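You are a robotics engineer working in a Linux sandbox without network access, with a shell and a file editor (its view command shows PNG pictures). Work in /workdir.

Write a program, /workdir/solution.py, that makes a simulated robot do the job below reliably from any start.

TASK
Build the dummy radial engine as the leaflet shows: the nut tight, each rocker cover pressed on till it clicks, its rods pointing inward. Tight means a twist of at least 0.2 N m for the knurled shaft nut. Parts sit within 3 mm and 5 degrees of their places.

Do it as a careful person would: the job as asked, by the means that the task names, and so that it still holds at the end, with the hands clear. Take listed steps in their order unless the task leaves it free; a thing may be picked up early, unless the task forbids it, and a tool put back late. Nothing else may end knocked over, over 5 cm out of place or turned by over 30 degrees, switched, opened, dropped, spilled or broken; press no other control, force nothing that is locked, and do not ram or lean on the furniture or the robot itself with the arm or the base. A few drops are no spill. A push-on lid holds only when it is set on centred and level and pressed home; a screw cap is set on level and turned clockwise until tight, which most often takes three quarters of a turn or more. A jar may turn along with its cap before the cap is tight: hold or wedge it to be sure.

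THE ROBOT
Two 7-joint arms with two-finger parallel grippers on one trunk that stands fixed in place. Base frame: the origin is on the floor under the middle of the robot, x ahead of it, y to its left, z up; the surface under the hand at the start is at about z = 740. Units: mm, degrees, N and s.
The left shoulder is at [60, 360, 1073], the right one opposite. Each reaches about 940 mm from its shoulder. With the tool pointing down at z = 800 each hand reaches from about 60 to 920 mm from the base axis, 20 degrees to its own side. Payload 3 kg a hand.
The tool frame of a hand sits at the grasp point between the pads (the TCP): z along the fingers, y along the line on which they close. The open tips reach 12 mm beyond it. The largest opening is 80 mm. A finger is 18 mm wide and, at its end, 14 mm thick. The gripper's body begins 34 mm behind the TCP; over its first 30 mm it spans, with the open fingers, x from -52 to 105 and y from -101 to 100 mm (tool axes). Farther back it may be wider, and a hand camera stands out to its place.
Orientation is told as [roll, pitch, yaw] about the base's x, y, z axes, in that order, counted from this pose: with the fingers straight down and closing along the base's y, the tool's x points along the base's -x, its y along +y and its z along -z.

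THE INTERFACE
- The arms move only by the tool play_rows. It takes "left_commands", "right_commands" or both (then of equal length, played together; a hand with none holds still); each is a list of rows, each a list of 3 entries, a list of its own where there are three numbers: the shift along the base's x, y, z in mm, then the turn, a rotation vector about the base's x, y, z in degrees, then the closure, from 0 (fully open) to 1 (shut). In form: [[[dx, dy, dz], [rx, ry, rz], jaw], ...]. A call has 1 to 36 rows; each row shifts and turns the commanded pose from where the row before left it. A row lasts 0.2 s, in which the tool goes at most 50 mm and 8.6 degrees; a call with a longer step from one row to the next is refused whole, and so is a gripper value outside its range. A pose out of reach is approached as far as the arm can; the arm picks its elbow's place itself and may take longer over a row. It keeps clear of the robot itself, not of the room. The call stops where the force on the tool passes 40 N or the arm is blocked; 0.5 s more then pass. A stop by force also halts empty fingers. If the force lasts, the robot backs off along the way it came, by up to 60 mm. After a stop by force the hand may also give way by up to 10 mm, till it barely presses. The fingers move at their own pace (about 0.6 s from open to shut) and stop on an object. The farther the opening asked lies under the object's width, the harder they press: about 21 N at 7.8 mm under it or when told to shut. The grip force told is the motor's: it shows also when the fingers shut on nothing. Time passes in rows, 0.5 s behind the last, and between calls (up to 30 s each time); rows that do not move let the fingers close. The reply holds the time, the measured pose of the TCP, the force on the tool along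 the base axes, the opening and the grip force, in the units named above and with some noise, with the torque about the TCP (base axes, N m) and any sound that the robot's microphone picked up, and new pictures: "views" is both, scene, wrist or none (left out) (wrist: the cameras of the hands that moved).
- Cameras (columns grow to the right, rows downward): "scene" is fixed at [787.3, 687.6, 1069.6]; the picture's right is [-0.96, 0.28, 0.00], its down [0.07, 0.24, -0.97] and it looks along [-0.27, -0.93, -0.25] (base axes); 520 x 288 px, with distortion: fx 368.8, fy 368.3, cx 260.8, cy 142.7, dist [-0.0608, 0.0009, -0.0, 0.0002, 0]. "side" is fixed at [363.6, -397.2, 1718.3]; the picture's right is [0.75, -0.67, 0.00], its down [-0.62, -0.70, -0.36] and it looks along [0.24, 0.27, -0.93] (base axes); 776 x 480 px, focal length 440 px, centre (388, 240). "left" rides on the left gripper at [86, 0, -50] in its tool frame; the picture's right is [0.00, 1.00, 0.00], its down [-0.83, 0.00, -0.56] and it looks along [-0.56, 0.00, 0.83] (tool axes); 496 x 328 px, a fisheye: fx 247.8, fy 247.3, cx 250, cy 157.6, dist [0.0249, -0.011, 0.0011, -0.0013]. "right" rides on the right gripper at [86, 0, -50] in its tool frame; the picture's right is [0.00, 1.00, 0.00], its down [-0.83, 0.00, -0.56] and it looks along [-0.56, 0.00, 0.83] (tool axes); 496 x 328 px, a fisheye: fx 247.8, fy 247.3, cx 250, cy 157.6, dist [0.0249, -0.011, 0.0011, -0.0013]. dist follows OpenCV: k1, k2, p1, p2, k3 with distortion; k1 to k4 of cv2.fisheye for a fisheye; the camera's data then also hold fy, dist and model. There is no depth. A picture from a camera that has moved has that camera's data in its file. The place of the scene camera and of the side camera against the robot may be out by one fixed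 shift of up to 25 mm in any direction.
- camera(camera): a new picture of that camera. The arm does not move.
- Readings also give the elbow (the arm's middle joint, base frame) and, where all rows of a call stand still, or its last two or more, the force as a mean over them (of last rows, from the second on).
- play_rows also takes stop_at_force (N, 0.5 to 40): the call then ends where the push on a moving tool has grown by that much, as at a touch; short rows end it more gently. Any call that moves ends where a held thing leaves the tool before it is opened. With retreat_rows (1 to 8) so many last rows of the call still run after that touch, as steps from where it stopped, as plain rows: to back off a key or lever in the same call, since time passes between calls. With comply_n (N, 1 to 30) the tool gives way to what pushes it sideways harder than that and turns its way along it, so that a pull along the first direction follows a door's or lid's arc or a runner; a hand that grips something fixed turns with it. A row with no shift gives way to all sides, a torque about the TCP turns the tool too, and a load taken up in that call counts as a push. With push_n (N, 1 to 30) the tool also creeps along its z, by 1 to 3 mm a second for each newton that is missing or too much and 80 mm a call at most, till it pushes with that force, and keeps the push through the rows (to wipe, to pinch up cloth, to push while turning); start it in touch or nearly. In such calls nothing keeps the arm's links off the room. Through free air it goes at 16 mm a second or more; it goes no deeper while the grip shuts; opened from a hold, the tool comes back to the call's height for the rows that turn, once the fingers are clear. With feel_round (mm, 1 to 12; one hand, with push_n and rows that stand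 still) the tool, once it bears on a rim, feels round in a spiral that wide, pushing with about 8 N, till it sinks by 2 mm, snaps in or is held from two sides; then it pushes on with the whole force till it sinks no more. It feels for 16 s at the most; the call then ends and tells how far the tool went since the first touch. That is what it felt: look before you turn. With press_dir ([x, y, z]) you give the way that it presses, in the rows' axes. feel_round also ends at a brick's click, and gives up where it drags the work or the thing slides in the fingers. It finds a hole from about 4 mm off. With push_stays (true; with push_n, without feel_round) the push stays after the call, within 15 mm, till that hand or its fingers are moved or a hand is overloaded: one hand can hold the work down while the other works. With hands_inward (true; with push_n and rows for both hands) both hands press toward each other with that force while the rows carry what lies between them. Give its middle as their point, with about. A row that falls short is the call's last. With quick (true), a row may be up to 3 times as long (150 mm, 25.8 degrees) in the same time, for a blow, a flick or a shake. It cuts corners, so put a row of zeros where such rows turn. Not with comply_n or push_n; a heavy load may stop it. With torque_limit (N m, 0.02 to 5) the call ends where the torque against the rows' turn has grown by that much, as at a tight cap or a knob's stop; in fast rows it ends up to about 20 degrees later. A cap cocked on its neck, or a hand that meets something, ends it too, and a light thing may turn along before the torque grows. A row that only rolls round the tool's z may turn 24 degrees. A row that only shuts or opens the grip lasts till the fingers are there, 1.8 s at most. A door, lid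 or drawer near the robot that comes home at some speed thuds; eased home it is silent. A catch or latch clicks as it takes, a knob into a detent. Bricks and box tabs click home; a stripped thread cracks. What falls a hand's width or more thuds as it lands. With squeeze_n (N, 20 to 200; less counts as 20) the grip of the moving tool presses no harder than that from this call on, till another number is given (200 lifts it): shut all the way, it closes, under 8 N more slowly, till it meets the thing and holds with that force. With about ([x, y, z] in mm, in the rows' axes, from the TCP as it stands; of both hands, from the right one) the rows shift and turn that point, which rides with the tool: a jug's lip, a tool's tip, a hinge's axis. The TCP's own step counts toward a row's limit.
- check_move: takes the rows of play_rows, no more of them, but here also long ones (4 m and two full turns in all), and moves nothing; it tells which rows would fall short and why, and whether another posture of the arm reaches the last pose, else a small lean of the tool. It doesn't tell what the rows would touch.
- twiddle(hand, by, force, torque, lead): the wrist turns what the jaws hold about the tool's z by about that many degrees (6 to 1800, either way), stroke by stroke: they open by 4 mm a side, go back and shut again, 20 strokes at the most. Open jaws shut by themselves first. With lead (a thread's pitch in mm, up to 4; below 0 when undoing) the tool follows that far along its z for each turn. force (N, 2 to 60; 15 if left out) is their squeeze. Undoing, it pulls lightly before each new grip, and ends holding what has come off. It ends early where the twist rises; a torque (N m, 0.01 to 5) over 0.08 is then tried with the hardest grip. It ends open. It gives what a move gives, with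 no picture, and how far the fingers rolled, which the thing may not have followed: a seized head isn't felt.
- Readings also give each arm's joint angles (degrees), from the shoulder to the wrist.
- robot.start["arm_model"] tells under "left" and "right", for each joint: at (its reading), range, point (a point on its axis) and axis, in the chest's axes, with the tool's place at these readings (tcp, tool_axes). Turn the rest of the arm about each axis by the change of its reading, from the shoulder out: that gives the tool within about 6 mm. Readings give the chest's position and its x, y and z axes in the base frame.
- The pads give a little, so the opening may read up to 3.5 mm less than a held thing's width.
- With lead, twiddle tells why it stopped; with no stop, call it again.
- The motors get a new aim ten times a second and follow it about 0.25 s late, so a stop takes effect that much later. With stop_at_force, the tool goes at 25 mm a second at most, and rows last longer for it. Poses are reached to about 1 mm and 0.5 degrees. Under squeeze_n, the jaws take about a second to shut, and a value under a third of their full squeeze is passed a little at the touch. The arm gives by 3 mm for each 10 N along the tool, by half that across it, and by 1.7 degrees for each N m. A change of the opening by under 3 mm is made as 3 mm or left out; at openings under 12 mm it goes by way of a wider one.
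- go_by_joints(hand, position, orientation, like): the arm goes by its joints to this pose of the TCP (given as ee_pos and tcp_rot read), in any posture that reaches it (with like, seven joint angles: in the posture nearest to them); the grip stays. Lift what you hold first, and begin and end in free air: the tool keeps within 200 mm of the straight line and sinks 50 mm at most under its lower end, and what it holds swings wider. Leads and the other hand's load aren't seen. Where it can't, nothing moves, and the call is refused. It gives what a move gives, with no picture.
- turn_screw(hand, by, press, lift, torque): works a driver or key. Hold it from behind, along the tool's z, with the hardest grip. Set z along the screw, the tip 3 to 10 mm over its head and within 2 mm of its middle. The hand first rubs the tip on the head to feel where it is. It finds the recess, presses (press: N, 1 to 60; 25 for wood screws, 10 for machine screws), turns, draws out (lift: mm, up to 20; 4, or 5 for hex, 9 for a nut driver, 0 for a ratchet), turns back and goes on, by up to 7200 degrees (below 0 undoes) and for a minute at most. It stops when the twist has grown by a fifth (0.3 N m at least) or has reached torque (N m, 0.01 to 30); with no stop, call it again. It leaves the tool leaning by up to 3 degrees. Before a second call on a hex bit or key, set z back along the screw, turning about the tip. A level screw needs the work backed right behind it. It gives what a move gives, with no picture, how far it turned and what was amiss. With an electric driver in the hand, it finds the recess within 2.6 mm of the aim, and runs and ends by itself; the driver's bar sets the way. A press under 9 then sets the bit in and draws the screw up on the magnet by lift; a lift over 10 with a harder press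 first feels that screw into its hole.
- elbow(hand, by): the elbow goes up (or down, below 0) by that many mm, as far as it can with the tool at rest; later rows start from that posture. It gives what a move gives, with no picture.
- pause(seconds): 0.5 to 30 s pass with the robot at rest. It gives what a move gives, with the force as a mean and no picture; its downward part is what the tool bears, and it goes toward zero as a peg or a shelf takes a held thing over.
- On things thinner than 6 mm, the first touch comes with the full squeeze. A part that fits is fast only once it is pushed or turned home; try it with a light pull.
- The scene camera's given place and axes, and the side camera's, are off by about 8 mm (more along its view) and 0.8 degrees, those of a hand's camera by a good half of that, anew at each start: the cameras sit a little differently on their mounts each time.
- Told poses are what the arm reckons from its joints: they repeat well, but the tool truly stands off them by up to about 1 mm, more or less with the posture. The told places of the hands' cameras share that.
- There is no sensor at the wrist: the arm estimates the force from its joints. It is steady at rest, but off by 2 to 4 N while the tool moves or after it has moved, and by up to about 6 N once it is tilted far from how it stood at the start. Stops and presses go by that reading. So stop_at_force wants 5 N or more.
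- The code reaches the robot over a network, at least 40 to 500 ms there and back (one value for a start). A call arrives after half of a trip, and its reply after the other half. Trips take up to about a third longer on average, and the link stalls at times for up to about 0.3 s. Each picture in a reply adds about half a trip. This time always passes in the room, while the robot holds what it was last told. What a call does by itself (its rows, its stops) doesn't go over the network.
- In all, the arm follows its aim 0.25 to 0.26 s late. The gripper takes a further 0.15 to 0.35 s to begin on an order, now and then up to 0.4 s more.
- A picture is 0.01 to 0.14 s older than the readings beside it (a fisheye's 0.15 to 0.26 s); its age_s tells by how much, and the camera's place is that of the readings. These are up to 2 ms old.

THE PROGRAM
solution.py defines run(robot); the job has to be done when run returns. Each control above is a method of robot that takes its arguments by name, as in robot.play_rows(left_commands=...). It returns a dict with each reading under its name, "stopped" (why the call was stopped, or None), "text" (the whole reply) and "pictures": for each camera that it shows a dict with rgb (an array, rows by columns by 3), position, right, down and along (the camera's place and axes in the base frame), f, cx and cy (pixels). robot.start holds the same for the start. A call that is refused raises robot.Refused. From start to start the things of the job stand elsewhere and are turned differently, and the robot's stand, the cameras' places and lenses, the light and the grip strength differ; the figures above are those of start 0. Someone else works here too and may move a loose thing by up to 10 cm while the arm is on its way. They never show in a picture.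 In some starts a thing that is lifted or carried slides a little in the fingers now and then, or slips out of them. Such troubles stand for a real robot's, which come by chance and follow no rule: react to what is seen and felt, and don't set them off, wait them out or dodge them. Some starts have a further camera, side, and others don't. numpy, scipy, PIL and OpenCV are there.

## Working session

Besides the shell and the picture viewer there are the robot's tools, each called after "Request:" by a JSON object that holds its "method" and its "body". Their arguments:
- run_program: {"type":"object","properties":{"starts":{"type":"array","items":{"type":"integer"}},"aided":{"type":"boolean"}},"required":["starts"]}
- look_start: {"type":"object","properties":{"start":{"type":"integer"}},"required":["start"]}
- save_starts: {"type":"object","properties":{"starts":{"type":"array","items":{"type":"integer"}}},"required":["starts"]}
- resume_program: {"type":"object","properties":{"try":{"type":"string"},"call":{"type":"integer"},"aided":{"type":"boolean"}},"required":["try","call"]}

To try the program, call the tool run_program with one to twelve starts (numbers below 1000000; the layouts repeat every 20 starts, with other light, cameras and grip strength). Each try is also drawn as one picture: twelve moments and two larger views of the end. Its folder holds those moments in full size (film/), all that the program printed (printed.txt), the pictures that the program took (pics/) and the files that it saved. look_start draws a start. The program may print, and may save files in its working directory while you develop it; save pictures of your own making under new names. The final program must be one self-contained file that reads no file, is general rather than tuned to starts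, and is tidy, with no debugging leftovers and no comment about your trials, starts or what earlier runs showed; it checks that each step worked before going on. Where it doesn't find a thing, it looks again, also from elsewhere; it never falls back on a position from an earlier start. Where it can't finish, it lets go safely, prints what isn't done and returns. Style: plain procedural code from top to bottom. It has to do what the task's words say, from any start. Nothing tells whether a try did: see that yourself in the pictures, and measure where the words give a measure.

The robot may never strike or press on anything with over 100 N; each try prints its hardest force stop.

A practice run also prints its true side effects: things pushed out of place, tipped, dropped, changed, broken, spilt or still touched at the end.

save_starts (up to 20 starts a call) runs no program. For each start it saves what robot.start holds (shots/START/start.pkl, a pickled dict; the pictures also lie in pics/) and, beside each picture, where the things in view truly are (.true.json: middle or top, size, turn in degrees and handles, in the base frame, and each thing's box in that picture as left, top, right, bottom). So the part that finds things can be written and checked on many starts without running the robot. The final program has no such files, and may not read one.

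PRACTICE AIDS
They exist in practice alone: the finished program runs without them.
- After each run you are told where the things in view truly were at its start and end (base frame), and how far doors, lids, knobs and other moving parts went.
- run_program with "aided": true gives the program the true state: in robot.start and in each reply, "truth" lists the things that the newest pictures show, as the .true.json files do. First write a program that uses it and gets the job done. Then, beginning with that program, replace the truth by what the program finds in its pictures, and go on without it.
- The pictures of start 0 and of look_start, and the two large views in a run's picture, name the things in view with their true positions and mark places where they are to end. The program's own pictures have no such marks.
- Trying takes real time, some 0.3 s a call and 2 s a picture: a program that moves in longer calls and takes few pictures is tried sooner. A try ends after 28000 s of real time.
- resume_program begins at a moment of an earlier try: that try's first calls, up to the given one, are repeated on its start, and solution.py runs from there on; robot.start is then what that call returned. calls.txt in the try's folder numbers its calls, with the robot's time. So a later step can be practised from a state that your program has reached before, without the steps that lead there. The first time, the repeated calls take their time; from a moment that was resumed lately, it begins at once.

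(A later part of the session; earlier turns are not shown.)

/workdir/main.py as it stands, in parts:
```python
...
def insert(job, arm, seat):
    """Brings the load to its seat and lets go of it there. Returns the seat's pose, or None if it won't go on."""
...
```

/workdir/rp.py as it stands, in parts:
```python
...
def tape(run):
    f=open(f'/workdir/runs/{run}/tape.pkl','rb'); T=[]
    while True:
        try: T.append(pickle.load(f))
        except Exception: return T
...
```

Request:
{"method": "run_program", "body": {"starts": [151,152,153,154,155,156,157,158]}}

```text
start 151: the program ran to its end; ended at 1764 s after 821 calls; force stops 0; side effects: none; picture: runs/031_start151/film.png
truly, at the start (base frame, mm): engine backplate middle [441.0, -135.0, 787.0], turned -93.0 degrees; finned cylinder middle [317.0, 17.0, 755.0], turned 1.0 degrees; finned cylinder middle [484.0, 17.0, 755.0], turned -6.0 degrees; finned cylinder middle [319.0, 75.0, 755.0], turned -4.0 degrees; finned cylinder middle [419.0, 72.0, 755.0], turned -1.0 degrees; finned cylinder middle [315.0, 143.0, 755.0], turned -8.0 degrees; finned cylinder middle [437.0, 177.0, 755.0], turned -22.0 degrees; finned cylinder middle [339.0, 243.0, 755.0], turned 26.0 degrees; crankcase front middle [590.0, 91.0, 754.0], turned 161.0 degrees; ignition ring middle [549.0, -348.0, 744.0], turned 176.0 degrees; gear housing middle [544.0, 229.0, 752.0], turned -23.0 degrees; rocker cover middle [324.0, -286.0, 746.0], turned -9.0 degrees; rocker cover middle [437.0, -286.0, 746.0], turned 3.0 degrees; rocker cover middle [360.0, -340.0, 746.0], turned 7.0 degrees; rocker cover middle [437.0, -346.0, 746.0], turned -2.0 degrees; rocker cover middle [448.0, -469.0, 746.0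], turned 20.0 degrees
truly, at the end (base frame, mm): engine backplate middle [441.0, -136.0, 787.0], turned -100.0 degrees; finned cylinder middle [390.0, -100.0, 775.0], turned 145.0 degrees; finned cylinder middle [381.0, -153.0, 775.0], turned -164.0 degrees; finned cylinder middle [471.0, -191.0, 775.0], turned -62.0 degrees; finned cylinder middle [437.0, -73.0, 775.0], turned 93.0 degrees; finned cylinder middle [488.0, -94.0, 775.0], turned 41.0 degrees; finned cylinder middle [503.0, -146.0, 775.0], turned -11.0 degrees; finned cylinder middle [417.0, -194.0, 775.0], turned -113.0 degrees; crankcase front middle [441.0, -136.0, 782.0], turned 100.0 degrees; ignition ring middle [441.0, -135.0, 786.0], turned -143.0 degrees; gear housing middle [441.0, -136.0, 808.0], turned -89.0 degrees; rocker cover middle [414.0, -199.0, 790.0], turned -112.0 degrees; rocker cover middle [385.0, -97.0, 790.0], turned 144.0 degrees; rocker cover middle [509.0, -148.0, 790.0], turned -10.0 degrees; rocker cover middle [437.0, -68.0, 790.0], turned 93.0 degrees; rocker cover middle [473.0, -196.0, 790.0], turned -60.0 degrees
#135 Looking again: the cylinder slipped out of the fingers
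#194 Looking again: a cylinder is not where it was
#291 Looking again: the crankcase front slipped out of the fingers
#646 The nut took a twist of 0.35 N m.
#726 Looking again: the rocker cover slipped out of the fingers
#821 The engine is built.

start 152: the program ran to its end; ended at 858 s after 467 calls; force stops 0; side effects: none; picture: runs/031_start152/film.png
truly, at the start (base frame, mm): engine backplate middle [517.0, -126.0, 787.0], turned -92.0 degrees; finned cylinder middle [359.0, -75.0, 755.0], turned 3.0 degrees; finned cylinder middle [438.0, 22.0, 755.0], turned -11.0 degrees; finned cylinder middle [323.0, 58.0, 755.0], turned -18.0 degrees; finned cylinder middle [421.0, 78.0, 755.0], turned 3.0 degrees; finned cylinder middle [321.0, 130.0, 755.0], turned 19.0 degrees; finned cylinder middle [441.0, 175.0, 755.0], turned -15.0 degrees; finned cylinder middle [328.0, 225.0, 755.0], turned 0.0 degrees; crankcase front middle [562.0, 78.0, 754.0], turned 153.0 degrees; ignition ring middle [590.0, -443.0, 744.0], turned -115.0 degrees; gear housing middle [533.0, 200.0, 752.0], turned 133.0 degrees; rocker cover middle [360.0, -205.0, 746.0], turned -5.0 degrees; rocker cover middle [368.0, -270.0, 746.0], turned -10.0 degrees; rocker cover middle [443.0, -272.0, 746.0], turned 20.0 degrees; rocker cover middle [576.0, -315.0, 746.0], turned 16.0 degrees; rocker cover middle [363.0, -391.0, 746.0], turned -6.0 degrees
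truly, at the end (base frame, mm): engine backplate middle [516.0, -127.0, 787.0], turned -96.0 degrees; finned cylinder middle [560.0, -82.0, 775.0], turned 45.0 degrees; finned cylinder middle [496.0, -187.0, 775.0], turned -109.0 degrees; finned cylinder middle [579.0, -134.0, 775.0], turned -6.0 degrees; finned cylinder middle [457.0, -148.0, 775.0], turned -160.0 degrees; finned cylinder middle [509.0, -64.0, 775.0], turned 97.0 degrees; finned cylinder middle [463.0, -94.0, 775.0], turned 147.0 degrees; finned cylinder middle [550.0, -180.0, 775.0], turned -58.0 degrees; crankcase front middle [516.0, -126.0, 782.0], turned -162.0 degrees; ignition ring middle [517.0, -126.0, 786.0], turned -69.0 degrees; gear housing middle [516.0, -126.0, 808.0], turned 102.0 degrees; rocker cover middle [553.0, -185.0, 790.0], turned -58.0 degrees; rocker cover middle [585.0, -134.0, 790.0], turned -7.0 degrees; rocker cover middle [494.0, -192.0, 790.0], turned -109.0 degrees; rocker cover middle [451.0, -150.0, 790.0], turned -160.0 degrees; rocker cover middle [564.0, -78.0, 790.0], turned 45.0 degrees
#354 The nut took a twist of 0.23 N m.
#467 The engine is built.

start 153: the program ran to its end; ended at 1018 s after 459 calls; force stops 0; side effects: none; picture: runs/031_start153/film.png
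truly, at the start (base frame, mm): engine backplate middle [496.0, -79.0, 787.0], turned -86.0 degrees; finned cylinder middle [334.0, -49.0, 755.0], turned 10.0 degrees; finned cylinder middle [429.0, 70.0, 755.0], turned -1.0 degrees; finned cylinder middle [335.0, 52.0, 755.0], turned 8.0 degrees; finned cylinder middle [518.0, 66.0, 755.0], turned -13.0 degrees; finned cylinder middle [434.0, 139.0, 755.0], turned -2.0 degrees; finned cylinder middle [418.0, 198.0, 755.0], turned -4.0 degrees; finned cylinder middle [347.0, 304.0, 755.0], turned 10.0 degrees; crankcase front middle [671.0, 242.0, 754.0], turned -124.0 degrees; ignition ring middle [535.0, -388.0, 744.0], turned -71.0 degrees; gear housing middle [543.0, 150.0, 752.0], turned -41.0 degrees; rocker cover middle [333.0, -150.0, 746.0], turned -16.0 degrees; rocker cover middle [537.0, -271.0, 746.0], turned 15.0 degrees; rocker cover middle [335.0, -216.0, 746.0], turned -17.0 degrees; rocker cover middle [435.0, -226.0, 746.0], turned 2.0 degrees; rocker cover middle [387.0, -283.0, 746.0], turned -19.0 degrees
truly, at the end (base frame, mm): engine backplate middle [497.0, -80.0, 787.0], turned -89.0 degrees; finned cylinder middle [536.0, -30.0, 775.0], turned 52.0 degrees; finned cylinder middle [482.0, -18.0, 775.0], turned 105.0 degrees; finned cylinder middle [560.0, -79.0, 775.0], turned 0.0 degrees; finned cylinder middle [441.0, -109.0, 775.0], turned -153.0 degrees; finned cylinder middle [440.0, -54.0, 775.0], turned 156.0 degrees; finned cylinder middle [537.0, -129.0, 775.0], turned -51.0 degrees; finned cylinder middle [484.0, -142.0, 775.0], turned -102.0 degrees; crankcase front middle [498.0, -80.0, 782.0], turned 68.0 degrees; ignition ring middle [498.0, -80.0, 786.0], turned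 -158.0 degrees; gear housing middle [498.0, -80.0, 808.0], turned -131.0 degrees; rocker cover middle [539.0, -26.0, 790.0], turned 52.0 degrees; rocker cover middle [483.0, -147.0, 790.0], turned -102.0 degrees; rocker cover middle [541.0, -133.0, 790.0], turned -51.0 degrees; rocker cover middle [436.0, -111.0, 790.0], turned -154.0 degrees; rocker cover middle [481.0, -13.0, 790.0], turned 105.0 degrees
#348 The nut took a twist of 0.42 N m.
#459 The engine is built.

start 154: the program ran to its end; ended at 2187 s after 938 calls; force stops 1, the hardest at 40 N; side effects: none; picture: runs/031_start154/film.png
truly, at the start (base frame, mm): engine backplate middle [440.0, -134.0, 787.0], turned -94.0 degrees; finned cylinder middle [347.0, 14.0, 755.0], turned 20.0 degrees; finned cylinder middle [450.0, 20.0, 755.0], turned -7.0 degrees; finned cylinder middle [337.0, 82.0, 755.0], turned -10.0 degrees; finned cylinder middle [459.0, 82.0, 755.0], turned 2.0 degrees; finned cylinder middle [309.0, 144.0, 755.0], turned 7.0 degrees; finned cylinder middle [438.0, 140.0, 755.0], turned 6.0 degrees; finned cylinder middle [402.0, 205.0, 755.0], turned 30.0 degrees; crankcase front middle [562.0, 94.0, 754.0], turned -62.0 degrees; ignition ring middle [464.0, -495.0, 744.0], turned -112.0 degrees; gear housing middle [571.0, 214.0, 752.0], turned -11.0 degrees; rocker cover middle [314.0, -283.0, 746.0], turned 13.0 degrees; rocker cover middle [524.0, -276.0, 746.0], turned 5.0 degrees; rocker cover middle [372.0, -345.0, 746.0], turned 3.0 degrees; rocker cover middle [445.0, -288.0, 746.0], turned 1.0 degrees; rocker cover middle [347.0, -401.0, 746.0], turned -11.0 degrees
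truly, at the end (base frame, mm): engine backplate middle [440.0, -135.0, 787.0], turned -97.0 degrees; finned cylinder middle [433.0, -72.0, 775.0], turned 96.0 degrees; finned cylinder middle [380.0, -155.0, 775.0], turned -162.0 degrees; finned cylinder middle [485.0, -90.0, 775.0], turned 44.0 degrees; finned cylinder middle [419.0, -194.0, 775.0], turned -109.0 degrees; finned cylinder middle [502.0, -143.0, 775.0], turned -7.0 degrees; finned cylinder middle [473.0, -189.0, 775.0], turned -59.0 degrees; finned cylinder middle [387.0, -101.0, 775.0], turned 146.0 degrees; crankcase front middle [440.0, -135.0, 782.0], turned -32.0 degrees; ignition ring middle [440.0, -135.0, 786.0], turned 52.0 degrees; gear housing middle [440.0, -134.0, 808.0], turned 143.0 degrees; rocker cover middle [417.0, -200.0, 790.0], turned -109.0 degrees; rocker cover middle [476.0, -193.0, 790.0], turned -58.0 degrees; rocker cover middle [433.0, -67.0, 790.0], turned 96.0 degrees; rocker cover middle [382.0, -98.0, 790.0], turned 146.0 degrees; rocker cover middle [508.0, -143.0, 790.0], turned -7.0 degrees
#108 Looking again: the cylinder slipped out of the fingers
#182 Looking again: the cylinder slipped out of the fingers
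#322 Looking again: the crankcase front slipped out of the fingers
#376 Looking again: the crankcase front slipped out of the fingers
#626 The nut took a twist of 0.36 N m.
#633 Looking again: the rocker cover slipped out of the fingers
#691 Looking again: the fingers did not close well on a rocker cover
#736 Looking again: the right arm was stopped on its way
#820 Looking again: the rocker cover slipped out of the fingers
#938 The engine is built.

start 155: the program ran to its end; ended at 1726 s after 697 calls; force stops 0; side effects: re cover0 is still touched; picture: runs/031_start155/film.png
truly, at the start (base frame, mm): engine backplate middle [444.0, -75.0, 787.0], turned -88.0 degrees; finned cylinder middle [320.0, 77.0, 755.0], turned 0.0 degrees; finned cylinder middle [473.0, 66.0, 755.0], turned 5.0 degrees; finned cylinder middle [360.0, 132.0, 755.0], turned 3.0 degrees; finned cylinder middle [455.0, 133.0, 755.0], turned 14.0 degrees; finned cylinder middle [360.0, 187.0, 755.0], turned -8.0 degrees; finned cylinder middle [459.0, 210.0, 755.0], turned -18.0 degrees; finned cylinder middle [357.0, 252.0, 755.0], turned 17.0 degrees; crankcase front middle [603.0, 149.0, 754.0], turned 120.0 degrees; ignition ring middle [621.0, -384.0, 744.0], turned 173.0 degrees; gear housing middle [460.0, 290.0, 752.0], turned -77.0 degrees; rocker cover middle [307.0, -216.0, 746.0], turned -10.0 degrees; rocker cover middle [559.0, -252.0, 746.0], turned 30.0 degrees; rocker cover middle [344.0, -270.0, 746.0], turned 7.0 degrees; rocker cover middle [435.0, -235.0, 746.0], turned 27.0 degrees; rocker cover middle [314.0, -333.0, 746.0], turned -40.0 degrees
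truly, at the end (base frame, mm): engine backplate middle [445.0, -75.0, 787.0], turned -94.0 degrees; finned cylinder middle [481.0, -127.0, 775.0], turned -56.0 degrees; finned cylinder middle [387.0, -98.0, 775.0], turned -159.0 degrees; finned cylinder middle [427.0, -135.0, 775.0], turned -107.0 degrees; finned cylinder middle [508.0, -80.0, 775.0], turned -3.0 degrees; finned cylinder middle [391.0, -44.0, 775.0], turned 150.0 degrees; finned cylinder middle [488.0, -29.0, 775.0], turned 47.0 degrees; finned cylinder middle [435.0, -13.0, 775.0], turned 99.0 degrees; crankcase front middle [445.0, -75.0, 782.0], turned 42.0 degrees; ignition ring middle [445.0, -75.0, 786.0], turned 86.0 degrees; gear housing middle [445.0, -75.0, 808.0], turned 9.0 degrees; rocker cover middle [404.0, -216.0, 861.0], turned -10.0 degrees; rocker cover middle [559.0, -252.0, 746.0], turned 30.0 degrees; rocker cover middle [492.0, -25.0, 790.0], turned 47.0 degrees; rocker cover middle [435.0, -235.0, 746.0], turned 27.0 degrees; rocker cover middle [314.0, -333.0, 746.0], turned -40.0 degrees
#81 Looking again: the cylinder slipped out of the fingers
#189 Looking again: a cylinder is not where it was
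#435 Looking again: the shaft nut slipped out of the fingers
#648 The nut took a twist of 0.28 N m.
#685 Looking again: the right arm found no way
#685 Looking again: the right arm found no way
#685 Looking again: the right arm does not reach a place
#685 Looking again: the right arm does not reach a place
#685 Looking again: the right arm does not reach a place
#685 Looking again: the right arm does not reach a place
#685 Looking again: the right arm does not reach a place
#685 Stopping: too much went wrong
#685 While putting a part down: the right arm found no way
#685 While taking a hand clear: the right arm does not reach a place
#685 Not done: 5 x rocker cover not mounted

start 156: the program ran to its end; ended at 917 s after 473 calls; force stops 0; side effects: none; picture: runs/031_start156/film.png
truly, at the start (base frame, mm): engine backplate middle [405.0, -179.0, 787.0], turned 90.0 degrees; finned cylinder middle [339.0, -34.0, 755.0], turned -8.0 degrees; finned cylinder middle [453.0, -44.0, 755.0], turned -4.0 degrees; finned cylinder middle [349.0, 26.0, 755.0], turned -11.0 degrees; finned cylinder middle [451.0, 26.0, 755.0], turned 9.0 degrees; finned cylinder middle [349.0, 87.0, 755.0], turned -15.0 degrees; finned cylinder middle [489.0, 143.0, 755.0], turned -18.0 degrees; finned cylinder middle [326.0, 156.0, 755.0], turned -2.0 degrees; crankcase front middle [564.0, 26.0, 754.0], turned 96.0 degrees; ignition ring middle [550.0, -428.0, 744.0], turned -150.0 degrees; gear housing middle [627.0, 174.0, 752.0], turned 32.0 degrees; rocker cover middle [372.0, -339.0, 746.0], turned 9.0 degrees; rocker cover middle [491.0, -324.0, 746.0], turned -19.0 degrees; rocker cover middle [355.0, -389.0, 746.0], turned -2.0 degrees; rocker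 cover middle [435.0, -402.0, 746.0], turned 2.0 degrees; rocker cover middle [307.0, -454.0, 746.0], turned 15.0 degrees
truly, at the end (base frame, mm): engine backplate middle [406.0, -178.0, 787.0], turned 77.0 degrees; finned cylinder middle [345.0, -164.0, 775.0], turned 167.0 degrees; finned cylinder middle [357.0, -217.0, 775.0], turned -141.0 degrees; finned cylinder middle [379.0, -121.0, 775.0], turned 116.0 degrees; finned cylinder middle [433.0, -121.0, 775.0], turned 65.0 degrees; finned cylinder middle [455.0, -216.0, 775.0], turned -39.0 degrees; finned cylinder middle [406.0, -240.0, 775.0], turned -91.0 degrees; finned cylinder middle [467.0, -163.0, 775.0], turned 12.0 degrees; crankcase front middle [406.0, -177.0, 782.0], turned 57.0 degrees; ignition ring middle [406.0, -176.0, 786.0], turned 166.0 degrees; gear housing middle [406.0, -177.0, 808.0], turned 173.0 degrees; rocker cover middle [405.0, -246.0, 790.0], turned -90.0 degrees; rocker cover middle [352.0, -221.0, 790.0], turned -141.0 degrees; rocker cover middle [376.0, -116.0, 790.0], turned 116.0 degrees; rocker cover middle [473.0, -163.0, 790.0], turned 13.0 degrees; rocker cover middle [435.0, -116.0, 790.0], turned 65.0 degrees
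#370 The nut took a twist of 0.29 N m.
#473 The engine is built.

start 157: the program ran to its end; ended at 1033 s after 537 calls; force stops 0; side effects: none; picture: runs/031_start157/film.png
truly, at the start (base frame, mm): engine backplate middle [541.0, -85.0, 787.0], turned 176.0 degrees; finned cylinder middle [378.0, 61.0, 755.0], turned 15.0 degrees; finned cylinder middle [548.0, 68.0, 755.0], turned -5.0 degrees; finned cylinder middle [405.0, 134.0, 755.0], turned 2.0 degrees; finned cylinder middle [492.0, 126.0, 755.0], turned 12.0 degrees; finned cylinder middle [391.0, 193.0, 755.0], turned 14.0 degrees; finned cylinder middle [484.0, 206.0, 755.0], turned -14.0 degrees; finned cylinder middle [425.0, 295.0, 755.0], turned 1.0 degrees; crankcase front middle [610.0, 164.0, 754.0], turned 148.0 degrees; ignition ring middle [535.0, -456.0, 744.0], turned -115.0 degrees; gear housing middle [680.0, 272.0, 752.0], turned 124.0 degrees; rocker cover middle [388.0, -157.0, 746.0], turned -17.0 degrees; rocker cover middle [551.0, -229.0, 746.0], turned -2.0 degrees; rocker cover middle [379.0, -294.0, 746.0], turned -4.0 degrees; rocker cover middle [470.0, -235.0, 746.0], turned 14.0 degrees; rocker cover middle [420.0, -352.0, 746.0], turned -13.0 degrees
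truly, at the end (base frame, mm): engine backplate middle [541.0, -83.0, 787.0], turned 160.0 degrees; finned cylinder middle [604.0, -91.0, 775.0], turned -9.0 degrees; finned cylinder middle [489.0, -49.0, 775.0], turned 147.0 degrees; finned cylinder middle [519.0, -142.0, 775.0], turned -110.0 degrees; finned cylinder middle [574.0, -137.0, 775.0], turned -59.0 degrees; finned cylinder middle [535.0, -20.0, 775.0], turned 96.0 degrees; finned cylinder middle [586.0, -39.0, 775.0], turned 44.0 degrees; finned cylinder middle [481.0, -103.0, 775.0], turned -163.0 degrees; crankcase front middle [541.0, -83.0, 782.0], turned -15.0 degrees; ignition ring middle [542.0, -83.0, 786.0], turned -171.0 degrees; gear housing middle [541.0, -83.0, 808.0], turned 140.0 degrees; rocker cover middle [535.0, -15.0, 790.0], turned 96.0 degrees; rocker cover middle [517.0, -147.0, 790.0], turned -110.0 degrees; rocker cover middle [590.0, -36.0, 790.0], turned 45.0 degrees; rocker cover middle [484.0, -46.0, 790.0], turned 147.0 degrees; rocker cover middle [576.0, -142.0, 790.0], turned -58.0 degrees
#369 The nut took a twist of 0.38 N m.
#376 Looking again: the fingers did not close well on a rocker cover
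#537 The engine is built.

start 158: the program ran to its end; ended at 944 s after 486 calls; force stops 1, the hardest at 40 N; side effects: none; picture: runs/031_start158/film.png
truly, at the start (base frame, mm): engine backplate middle [450.0, -81.0, 787.0], turned -90.0 degrees; finned cylinder middle [377.0, 59.0, 755.0], turned 15.0 degrees; finned cylinder middle [500.0, 55.0, 755.0], turned -6.0 degrees; finned cylinder middle [402.0, 127.0, 755.0], turned -5.0 degrees; finned cylinder middle [488.0, 110.0, 755.0], turned 5.0 degrees; finned cylinder middle [494.0, 265.0, 755.0], turned 4.0 degrees; finned cylinder middle [520.0, 207.0, 755.0], turned -3.0 degrees; finned cylinder middle [407.0, 207.0, 755.0], turned 35.0 degrees; crankcase front middle [636.0, 159.0, 754.0], turned 177.0 degrees; ignition ring middle [518.0, -447.0, 744.0], turned 24.0 degrees; gear housing middle [691.0, 245.0, 752.0], turned 129.0 degrees; rocker cover middle [372.0, -229.0, 746.0], turned -41.0 degrees; rocker cover middle [592.0, -224.0, 746.0], turned 15.0 degrees; rocker cover middle [354.0, -298.0, 746.0], turned -4.0 degrees; rocker cover middle [456.0, -254.0, 746.0], turned 6.0 degrees; rocker cover middle [427.0, -340.0, 746.0], turned -5.0 degrees
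truly, at the end (base frame, mm): engine backplate middle [449.0, -82.0, 787.0], turned -97.0 degrees; finned cylinder middle [512.0, -90.0, 775.0], turned -8.0 degrees; finned cylinder middle [390.0, -102.0, 775.0], turned -161.0 degrees; finned cylinder middle [442.0, -20.0, 775.0], turned 96.0 degrees; finned cylinder middle [428.0, -141.0, 775.0], turned -110.0 degrees; finned cylinder middle [483.0, -136.0, 775.0], turned -58.0 degrees; finned cylinder middle [396.0, -48.0, 775.0], turned 147.0 degrees; finned cylinder middle [494.0, -38.0, 775.0], turned 45.0 degrees; crankcase front middle [449.0, -82.0, 782.0], turned 169.0 degrees; ignition ring middle [449.0, -82.0, 786.0], turned 123.0 degrees; gear housing middle [449.0, -82.0, 808.0], turned 120.0 degrees; rocker cover middle [391.0, -45.0, 790.0], turned 147.0 degrees; rocker cover middle [442.0, -14.0, 790.0], turned 96.0 degrees; rocker cover middle [486.0, -141.0, 790.0], turned -58.0 degrees; rocker cover middle [384.0, -104.0, 790.0], turned -162.0 degrees; rocker cover middle [498.0, -34.0, 790.0], turned 45.0 degrees
#383 The nut took a twist of 0.35 N m.
#486 The engine is built.
```

```bash
cd /workdir; grep -n "^#68[0-9]\|^#69" runs/031_start155/log.txt | head -3; awk '/^#676 /,0' runs/031_start155/log.txt | cut -c1-330 | grep -v "^   fit" | head -70
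```

```text
91:#69 156.2 rJ [482.5, -22.6, 815.0] [-0.3, -0.2, -126.3] op 27.7 20.6 F [1.4, 2.1, -1.4] T 0.04   [25, 25, 13, 128, -11, 28, -187]
945:#680 1706.2 rJ [420.2, -219.7, 915.3] [0.0, 12.0, 169.0] op 44.5 0.1 F [2.5, 0.3, 1.9] T 0.0   [2, -15, 22, 165, -4, 19, -142]
946:#681 1708.9 r7 [323.5, -219.6, 830.7] [0.0, 11.9, 169.1] op 44.5 0.0 F [1.3, 1.9, 0.1] T 0.09 PIC 
#676 1696.7 r14 [533.1, -81.3, 797.1] [-0.1, 0.0, 174.8] op 29.2 20.7 F [-1.8, 0.8, 9.6] T 0.22   heard: snap
ENTER rocker cover True height -0.5 err [ 0.07  0.94 -0.19]
#677 1698.8 r2 [533.1, -81.3, 797.1] [-0.1, 0.1, 174.9] op 44.5 0.0 F [2.2, 1.8, 1.6] T 0.27  
#678 1700.6 r5 [532.9, -81.4, 841.3] [-0.1, 0.1, 174.9] op 44.5 0.0 F [1.6, 1.3, -1.3] T -0.02 PIC 
   SEATED rocker cover [ 0.62  1.19 -0.41 -0.07  0.09 -0.62]
MOUNTED 13
PLAN rocker cover right hold 2 cost 2 w 30/44 tilt 0 from [ 324.88 -219.66  740.  ] -11 seat 2
#679 1703.9 r4 [532.7, -81.3, 914.7] [-0.1, 0.1, 174.9] op 44.5 0.1 F [-0.6, 1.9, -0.9] T 0.01  
#680 1706.2 rJ [420.2, -219.7, 915.3] [0.0, 12.0, 169.0] op 44.5 0.1 F [2.5, 0.3, 1.9] T 0.0   [2, -15, 22, 165, -4, 19, -142]
#681 1708.9 r7 [323.5, -219.6, 830.7] [0.0, 11.9, 169.1] op 44.5 0.0 F [1.3, 1.9, 0.1] T 0.09 PIC 
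#682 1710.4 r1 [323.1, -219.4, 800.9] [-0.1, 12.2, 170.1] op 44.5 0.0 F [2.0, 0.2, 1.7] T 0.21  
#683 1713.7 r12 [323.2, -219.3, 755.4] [0.0, 12.2, 170.1] op 44.5 0.0 F [1.0, 1.9, 2.9] T 0.04  
#684 1715.4 r2 [323.1, -219.3, 755.5] [0.0, 12.2, 170.1] op 29.6 21.2 F [0.8, 2.2, 2.9] T 0.04  
   carry 135.0
#685 1720.1 r7 [419.6, -218.4, 873.5] [0.0, 12.2, 170.2] op 29.6 21.1 F [-0.9, 1.6, 0.2] T 0.09  
REFUSED go_by_joints [433.3502087919004, 11.271998442658678, 875.0] [0.0, 11.999999999999991, -82.79407062869086] it found no way there; nothing moved
REFUSED go_by_joints [420.0, -219.07834014095093, 965.0] [0.0, 0.0, 170.1846627940968] it found no way there; nothing moved
REFUSED go_by_joints [433.3502087919004, 11.271998442658678, 965.0] [0.0, 0.0, -82.79407062869086] it found no way there; nothing moved
REFUSED go_by_joints [433.3502087919004, 11.271998442658678, 875.0] [0.0, 11.999999999999991, -82.79407062869086] it found no way there; nothing moved
SAY Looking again: the right arm found no way
   carry 400.0
REFUSED go_by_joints [300.0, -350.0, 1140.0] [0.0, 0.0, 0.0] it found no way there; nothing moved
REFUSED go_by_joints [420.0, -219.07834014095093, 965.0] [0.0, 0.0, 170.1846627940968] it found no way there; nothing moved
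REFUSED go_by_joints [300.0, -350.0, 1190.0] [0.0, 0.0, 0.0] it found no way there; nothing moved
REFUSED go_by_joints [300.0, -350.0, 1140.0] [0.0, 0.0, 0.0] it found no way there; nothing moved
SAY Looking again: the right arm found no way
SAY Looking again: the right arm does not reach a place
SAY Looking again: the right arm does not reach a place
SAY Looking again: the right arm does not reach a place
SAY Looking again: the right arm does not reach a place
SAY Looking again: the right arm does not reach a place
SAY Stopping: too much went wrong
FREE [555.   108.   756.21] [ 0. 12.  0.] tilt 0 fall 0
   carry 75.0
REFUSED go_by_joints [555.0, 108.0, 815.0] [0.0, 12.000000000000018, 0.0] it found no way there; nothing moved
REFUSED go_by_joints [420.0, -219.07834014095093, 965.0] [0.0, 0.0, 170.1846627940968] it found no way there; nothing moved
REFUSED go_by_joints [555.0, 108.0, 965.0] [0.0, 0.0, 0.0] it found no way there; nothing moved
REFUSED go_by_joints [555.0, 108.0, 815.0] [0.0, 12.000000000000018, 0.0] it found no way there; nothing moved
SAY While putting a part down: the right arm found no way
SAY While taking a hand clear: the right arm does not reach a place
SAY Not done: 5 x rocker cover not mounted
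END cpu 336
```

```bash
cd /workdir; cat lg.sh; for r in 154 158; do echo == $r; grep -n -B14 -A8 "STOP.*40\|STOP.*blocked\|STOP.*passed" runs/031_start$r/log.txt | cut -c1-330 | grep -v "^[0-9]*-   fit"; done; for r in runs/031_*; do echo "== $r: $(grep -c 'heard: snap' $r/log.txt) snaps, $(grep -c 'heard: pop' $r/log.txt) pops; ENTER cover: $(grep 'ENTER rocker' $r/log.txt | awk '{printf "%s/%s ", $4, $6}')"; done
```

```text
#!/bin/bash
# lg.sh run [from to]: tagged lines only
grep -E "^(SAY|PLAN|FALLEN|SEEK|FREE|DRAG|REFUSED|END)|STOP|ENTER.*False|SEATED.*None" runs/$1/log.txt | cut -c1-${2:-170}
== 154
1023-MOUNTED 11
1024-#726 1629.6 rJ [419.8, -373.7, 915.4] [0.1, 0.2, -0.1] op 80.1 0.2 F [3.2, -3.1, -0.3] T 0.19   [-4, -16, 2, 163, 1, 33, -3]
1025-#727 1631.1 r4 [398.7, -373.5, 903.7] [0.1, 0.2, 0.0] op 80.1 0.1 F [2.0, -1.9, -0.3] T 0.2 PIC 
1026-#728 1632.4 r2 [419.8, -373.5, 914.9] [0.1, 0.1, 0.0] op 80.1 0.0 F [2.4, -3.1, 1.0] T 0.18  
1027-#729 1635.5 rJ [459.3, -414.1, 915.2] [0.0, 0.1, 89.9] op 80.1 0.1 F [2.3, -2.5, 1.0] T 0.16   [-5, -8, -3, 155, -1, 33, -97]
1028-#730 1637.2 r5 [458.6, -413.8, 863.9] [0.0, 0.1, 89.9] op 80.1 0.1 F [3.1, -2.0, 0.1] T 0.24 PIC 
1029-#731 1638.6 r3 [459.0, -414.0, 915.4] [0.0, 0.1, 89.9] op 80.1 0.1 F [1.4, -4.5, -0.2] T 0.04  
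1030-#732 1641.5 rJ [419.7, -383.8, 915.2] [0.0, 0.0, 179.9] op 80.1 0.1 F [3.1, -3.4, -0.8] T 0.18   [-1, -16, -4, 163, -2, 33, -182]
1031-#733 1643.2 r5 [388.8, -383.7, 864.2] [0.0, 0.1, 180.0] op 80.1 0.0 F [1.6, -3.2, 0.3] T 0.19 PIC 
1032-FALLEN rocker cover q 0.93 spot [ 409.1  -443.93  750.43] at [ 408.51 -444.    745.96] [ 1. -0. -4.] tilt 1
1033-SEEK rocker cover [ 408.79 -443.95  747.  ] True
1034-PLAN rocker cover right hold 2 cost 2 w 30/44 tilt 0 from [ 408.53 -443.93  740.  ] -4 seat 2
1035-#734 1663.0 r3 [419.7, -384.0, 915.4] [0.0, 0.0, 180.0] op 80.1 0.2 F [3.0, -2.7, -2.4] T 0.15  
1036-#735 1664.3 rJ [419.6, -443.8, 915.3] [0.0, 11.9, 176.6] op 80.1 0.0 F [2.4, -2.0, 1.3] T 0.24   [-10, -17, -3, 169, 4, 17, -194]
1037:#736 1667.4 r6 [419.0, -444.3, 913.5] [0.2, 11.8, 176.7] op 80.1 0.0 F [2.1, -2.0, -1.0] T 0.24 PIC STOP stopped in row 1 (right hand): the arm was blocked (forearm on something outside); the commanded pose is now the measured one
1038-SAY Looking again: the right arm was stopped on its way
1039-#737 1669.2 r2 [419.8, -443.5, 914.5] [0.3, 11.8, 176.7] op 44.1 0.0 F [1.7, -1.9, -1.3] T 0.25  
1040-#738 1673.9 rJ [299.7, -350.0, 1140.0] [0.1, -0.1, 0.0] op 44.1 0.0 F [3.7, -2.5, 0.6] T 0.23   [2, -62, 0, 156, 0, 85, 2]
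1041-#739 1676.3 lJ [406.0, 239.7, 983.2] [0.1, 20.2, 0.1] op 80.1 0.1 F [-0.8, -1.6, 0.1] T 0.02   [16, -13, 1, 144, 6, 68, 13]
1042-#740 1677.8 l4 [405.9, 240.1, 983.6] [0.0, 20.2, 0.0] op 80.1 0.1 F [-1.0, -1.6, 0.1] T 0.01 PIC 
1043-#741 1679.8 lJ [620.1, 239.4, 998.5] [-0.1, 8.2, -0.1] op 80.1 0.0 F [-0.4, -1.8, 0.7] T -0.08   [13, 13, -1, 111, 2, 64, 10]
1044-#742 1681.3 l4 [619.9, 239.9, 998.3] [-0.1, 8.0, -0.1] op 80.1 0.1 F [-0.6, -1.8, -0.1] T -0.07 PIC 
1045-#743 1683.5 lJ [620.9, 60.9, 998.9] [-0.1, 8.0, -0.1] op 80.1 0.0 F [-0.1, -3.2, -0.4] T 0.02   [27, 23, 1, 97, 4, 68, 25]
--
1323-#902 2108.9 r1 [527.2, 58.5, 800.0] [0.0, -0.3, 90.2] op 44.4 0.1 F [2.0, -1.5, 1.2] T 0.23  
1324-#903 2112.0 r12 [527.3, 58.2, 753.5] [0.0, -0.2, 90.2] op 44.4 0.0 F [2.6, -3.0, 0.5] T 0.22  
1325-#904 2113.4 r2 [527.3, 58.2, 753.6] [0.0, -0.2, 90.2] op 29.0 31.3 F [2.7, -3.3, 0.5] T 0.24  
1326-   carry 125.0
1327-#905 2116.1 r5 [527.3, 58.1, 864.5] [0.0, -0.2, 90.2] op 29.0 31.2 F [2.6, -2.0, 1.8] T 0.12  
1328-#906 2118.4 rJ [420.2, -216.3, 864.5] [0.1, 0.2, 70.2] op 29.0 31.4 F [1.7, -3.0, -1.6] T 0.12   [27, -2, -5, 158, -1, 24, -48]
1329-#907 2119.9 r4 [411.0, -216.3, 864.7] [0.0, 0.2, 70.3] op 29.0 31.1 F [1.6, -2.8, 0.5] T 0.09 PIC 
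1334-#908 2123.4 r3 [410.5, -217.6, 830.1] [0.3, -0.2, 70.3] op 29.0 30.9 F [1.0, -2.0, -0.4] T 0.2  
1335-#909 2126.6 r12 [411.5, -216.9, 801.8] [0.3, -0.4, 70.3] op 29.0 31.0 F [-0.9, -1.9, 17.1] T 0.19  
1336:#910 2127.9 r14 [411.5, -216.6, 797.6] [0.2, -0.2, 71.4] op 29.0 31.2 F [3.4, -1.0, 0.4] T 0.16  STOP stopped in row 4 (right hand): the force on the tool passed its limit at 40 N (the readings are from after the stop); the commanded pose is now the measured one heard: snap
1337-ENTER rocker cover True height -0.9 err [0.75 1.01 0.98]
1338-#911 2129.4 r2 [411.5, -216.6, 797.6] [0.2, -0.2, 71.4] op 44.1 0.1 F [3.6, -2.0, 0.0] T 0.14  
1339-#912 2131.1 r5 [410.9, -216.7, 842.7] [0.2, -0.2, 71.4] op 44.1 0.1 F [3.9, -2.0, 0.2] T 0.13 PIC 
1342-   SEATED rocker cover [-0.29  0.36 -0.2   0.   -0.05  0.98]
1343-MOUNTED 17
1344-PLAN rocker cover right hold [-0. 20. 50.] cost 13 w 16/30 tilt 0 from [ 379.14 -512.11  740.  ] -37 RELAY
== 158
662-#447 849.4 r1 [387.8, -243.1, 801.6] [-0.1, 15.1, -41.2] op 44.3 0.0 F [2.0, -1.5, -0.5] T -0.18  
663-#448 852.4 r12 [388.0, -242.5, 755.6] [-0.1, 15.0, -41.2] op 44.3 0.1 F [1.5, -0.9, 0.5] T -0.09  
664-#449 853.9 r2 [387.9, -242.7, 755.6] [-0.1, 15.0, -41.2] op 29.4 35.1 F [1.6, -0.8, 0.3] T -0.09  
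665-   carry 135.0
666-#450 856.2 r5 [420.1, -242.3, 874.5] [-0.1, 15.1, -41.2] op 29.4 34.9 F [0.7, -0.6, -0.1] T -0.21  
667-#451 859.7 rJ [420.4, -33.4, 875.0] [-0.1, 14.8, 147.3] op 29.4 34.9 F [1.2, 0.2, 0.1] T 0.07   [42, 9, 2, 141, -31, 30, -77]
668-#452 861.4 r5 [374.9, -33.8, 875.2] [-0.1, 14.8, 147.2] op 29.4 34.8 F [2.2, -0.9, -1.4] T 0.01 PIC 
673-#453 863.9 r3 [374.4, -34.5, 830.8] [-0.2, 15.1, 147.9] op 29.4 35.2 F [0.9, 0.5, -0.3] T 0.08  
674-#454 867.1 r12 [374.7, -33.7, 803.9] [-0.1, 15.1, 147.9] op 29.4 34.6 F [-0.6, -0.7, 1.5] T -0.09  STOP stopped in row 12 (right hand): the force on the tool changed by as much as was asked; the commanded pose now lies on the row's line, as far along as the tool got
675:#455 869.6 r17 [373.9, -34.0, 799.3] [-0.1, 15.1, 146.9] op 29.2 34.7 F [0.7, -1.3, 2.1] T 0.11  STOP stopped in row 10 (right hand): the force on the tool passed its limit at 40 N (the readings are from after the stop); the commanded pose is now the measured one heard: snap
676-ENTER rocker cover True height -0.1 err [-0.62  0.02 -1.02]
677-#456 871.1 r2 [373.5, -33.0, 799.4] [-0.1, 15.1, 146.9] op 44.3 0.1 F [-0.3, -0.3, 0.5] T 0.06  
678-#457 872.7 r5 [373.1, -32.3, 844.4] [-0.1, 15.1, 146.9] op 44.3 0.1 F [0.6, -0.4, 0.5] T 0.02 PIC 
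681-   SEATED rocker cover [ 0.75  0.09 -0.3  -0.01  0.12 -0.82]
682-MOUNTED 16
683-PLAN rocker cover right hold 7 cost 6 w 16/30 tilt 0 from [ 431.14 -438.76  740.  ] 8 seat -2
== runs/031_start151: 7 snaps, 0 pops; ENTER cover: True/-0.8 True/-0.8 True/-0.5 True/0.5 True/0.9 True/-0.0 True/0.8 
== runs/031_start152: 7 snaps, 0 pops; ENTER cover: True/1.1 True/-0.4 True/-1.0 True/-0.5 True/-0.9 True/0.4 True/-0.7 
== runs/031_start153: 7 snaps, 0 pops; ENTER cover: True/-0.9 True/-0.9 True/-0.7 True/-0.7 True/-0.7 True/0.5 True/-0.7 
== runs/031_start154: 7 snaps, 0 pops; ENTER cover: True/0.9 True/-0.5 True/0.1 True/-0.2 True/0.0 True/-0.9 True/-0.2 
== runs/031_start155: 2 snaps, 0 pops; ENTER cover: True/-0.5 True/-0.5 
== runs/031_start156: 7 snaps, 0 pops; ENTER cover: True/-0.9 True/0.6 True/-1.1 True/-0.7 True/-0.9 True/-0.5 True/0.0 
== runs/031_start157: 7 snaps, 0 pops; ENTER cover: False/3.2 True/-0.8 True/-0.4 True/-0.7 True/0.3 True/0.6 True/-0.4 True/-0.3 
== runs/031_start158: 7 snaps, 0 pops; ENTER cover: True/0.8 True/-0.3 True/0.7 True/-0.4 True/-0.1 True/-0.3 True/-0.3 
```

```bash
cd /workdir; cat > /tmp/k.py <<'EOF'
import sys; sys.path.insert(0,'/workdir')
from rp import *
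for run,ns in (('031_start155',range(679,686)),('031_start154',range(731,739))):
    T=tape(run)
    print(run, T[0][2]['arm_model']['right']['range'])
    for n in ns:
        r=T[n][2]; print(n,T[n][0],r['right_ee_pos'],r['right_tcp_rot'],r['right_joint angles'],r['right_elbow'],r.get("right joints allow a turn about the tool's z of"))
print(T[736][2]['text'])
EOF
python3 /tmp/k.py; grep ROOM runs/031_start154/log.txt runs/031_start155/log.txt; grep -h "^#.*rJ\|^#.*lJ" runs/0[23]*/log.txt | grep -o "\[[-0-9]*, [-0-9]*, [-0-9]*, [-0-9]*, [-0-9]*, [-0-9]*, [-0-9]*\]" | tr -d '[],' | awk '{h[int($4/2)*2]++} END {for (k in h) print k, h[k]}' | sort -n | tail -12; grep -c REFUSED runs/0[23]*/log.txt | grep -v ":0"; grep -l "forearm\|blocked" runs/*/log.txt
```

```text
031_start155 [[-164.0, 164.0], [-99.0, 99.0], [-164.0, 164.0], [6.0, 174.0], [-164.0, 164.0], [-33.0, 179.0], [-209.0, 119.0]]
679 play_rows [532.7, -81.3, 914.7] [-0.1, 0.1, 174.9] [23.9, 12.9, 6.6, 127.2, -2.2, 39.9, -142.8] [194.0, -290.0, 1362.9] [270.0, -70.0]
680 go_by_joints [420.2, -219.7, 915.3] [0.0, 12.0, 169.0] [1.7, -14.6, 22.4, 164.6, -3.9, 19.2, -141.6] [53.1, -329.1, 1398.0] None
681 play_rows [323.5, -219.6, 830.7] [0.0, 11.9, 169.1] [-8.9, -4.1, 25.2, 171.7, -69.0, 4.0, -84.0] [117.1, -333.1, 1394.0] [30.0, -120.0]
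682 play_rows [323.1, -219.4, 800.9] [-0.1, 12.2, 170.1] [-11.3, 7.1, 25.6, 163.8, -100.9, 8.0, -56.0] [178.0, -347.0, 1377.1] [170.0, -150.0]
683 play_rows [323.2, -219.3, 755.4] [0.0, 12.2, 170.1] [-12.1, 20.1, 26.8, 157.8, -118.3, 15.3, -40.0] [241.8, -360.8, 1343.8] [210.0, -230.0]
684 play_rows [323.1, -219.3, 755.5] [0.0, 12.2, 170.1] [-12.1, 20.1, 26.8, 157.8, -118.2, 15.3, -40.0] [241.8, -360.8, 1343.8] [210.0, -230.0]
685 play_rows [419.6, -218.4, 873.5] [0.0, 12.2, 170.2] [83.6, 26.8, -70.4, 136.9, -136.5, -29.0, -10.1] [156.1, -203.0, 1342.8] [140.0, -220.0]
031_start154 [[-164.0, 164.0], [-99.0, 99.0], [-164.0, 164.0], [6.0, 174.0], [-164.0, 164.0], [-33.0, 179.0], [-209.0, 119.0]]
731 play_rows [459.0, -414.0, 915.4] [0.0, 0.1, 89.9] [-4.5, -8.6, -3.3, 155.3, -1.0, 33.3, -96.8] [94.1, -367.0, 1398.0] [220.0, -110.0]
732 go_by_joints [419.7, -383.8, 915.2] [0.0, 0.0, 179.9] [-0.6, -15.7, -3.5, 162.7, -1.8, 32.9, -182.4] [53.9, -365.0, 1398.8] None
733 play_rows [388.8, -383.7, 864.2] [0.0, 0.1, 180.0] [-0.5, -10.4, -4.3, 168.9, -2.2, 21.4, -182.6] [84.1, -366.0, 1399.1] [350.0, -30.0]
734 play_rows [419.7, -384.0, 915.4] [0.0, 0.0, 180.0] [-2.0, -15.5, -2.0, 162.5, -1.1, 33.0, -183.0] [54.9, -363.0, 1400.0] [350.0, -30.0]
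735 go_by_joints [419.6, -443.8, 915.3] [0.0, 11.9, 176.6] [-10.0, -17.0, -3.4, 168.7, 3.8, 16.6, -193.6] [46.1, -361.9, 1398.8] None
736 play_rows [419.0, -444.3, 913.5] [0.2, 11.8, 176.7] [33.1, -25.6, -58.4, 165.6, -47.6, 24.0, -158.1] [15.8, -471.9, 1377.0] [360.0, -60.0]
737 play_rows [419.8, -443.5, 914.5] [0.3, 11.8, 176.7] [33.2, -25.8, -58.2, 165.5, -47.5, 24.3, -158.1] [15.9, -473.1, 1375.9] [360.0, -60.0]
738 go_by_joints [299.7, -350.0, 1140.0] [0.1, -0.1, 0.0] [1.6, -61.5, 0.5, 156.2, 0.5, 85.1, 1.8] [-178.0, -366.1, 1295.9] None
clock: 1667.4
left_ee_pos: [300.0, 539.6, 1139.7]
left_tcp_rot: [0.1, 0.0, 0.1]
left_force: [0.9, -1.7, -2.5]
left_wrist_torque: [0.25, 0.08, -0.01]
left_opening: 80.1
left_grasp_force: 0.0
left_joint angles: [-37.6, -48.3, 0.6, 150.1, 0.4, 78.1, -37.2]
left_elbow: [-83.0, 248.8, 1345.1]
right_ee_pos: [419.0, -444.3, 913.5]
right_tcp_rot: [0.2, 11.8, 176.7]
right_force: [2.1, -2.0, -1.0]
right_wrist_torque: [0.26, 0.15, 0.24]
right_opening: 80.1
right_grasp_force: 0.0
right_joint angles: [33.1, -25.6, -58.4, 165.6, -47.6, 24.0, -158.1]
right_elbow: [15.8, -471.9, 1377.0]
right joints allow a turn about the tool's z of: [360.0, -60.0]
the right forearm leant on something, up to 52 N
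chest position: [0.0, -0.2, 1073.0]
chest axes: [[1.0, 0.0, 0.0], [0.0, 1.0, 0.0001], [0.0, -0.0001, 1.0]]
hardest press of base, trunk or arm so far: 51 N
stops so far: 1
stopped in row 1 (right hand): the arm was blocked (forearm on something outside); the commanded pose is now the measured one
runs/031_start154/log.txt:ROOM [ 276. -506.  632.  250.] -594.0 639.7800000000002 448.0 1472
runs/031_start154/log.txt:ROOM [ 282. -506.  636.  246.] -592.0 641.2 440.0 1503
runs/031_start155/log.txt:ROOM [ 280. -456.  636.  302.] -540.0 680.62 448.0 1492
runs/031_start155/log.txt:ROOM [ 280. -456.  636.  298.] -542.0 681.3999999999999 440.0 1494
146 118
148 128
150 520
152 150
154 90
156 517
158 49
160 40
162 60
164 12
166 1
168 5
runs/020_start39/log.txt:15
runs/022_start0/log.txt:1
runs/025_start136/log.txt:1
runs/029_start142/log.txt:1
runs/031_start155/log.txt:12
runs/022_start22/log.txt
runs/027_start137/log.txt
runs/031_start154/log.txt
```

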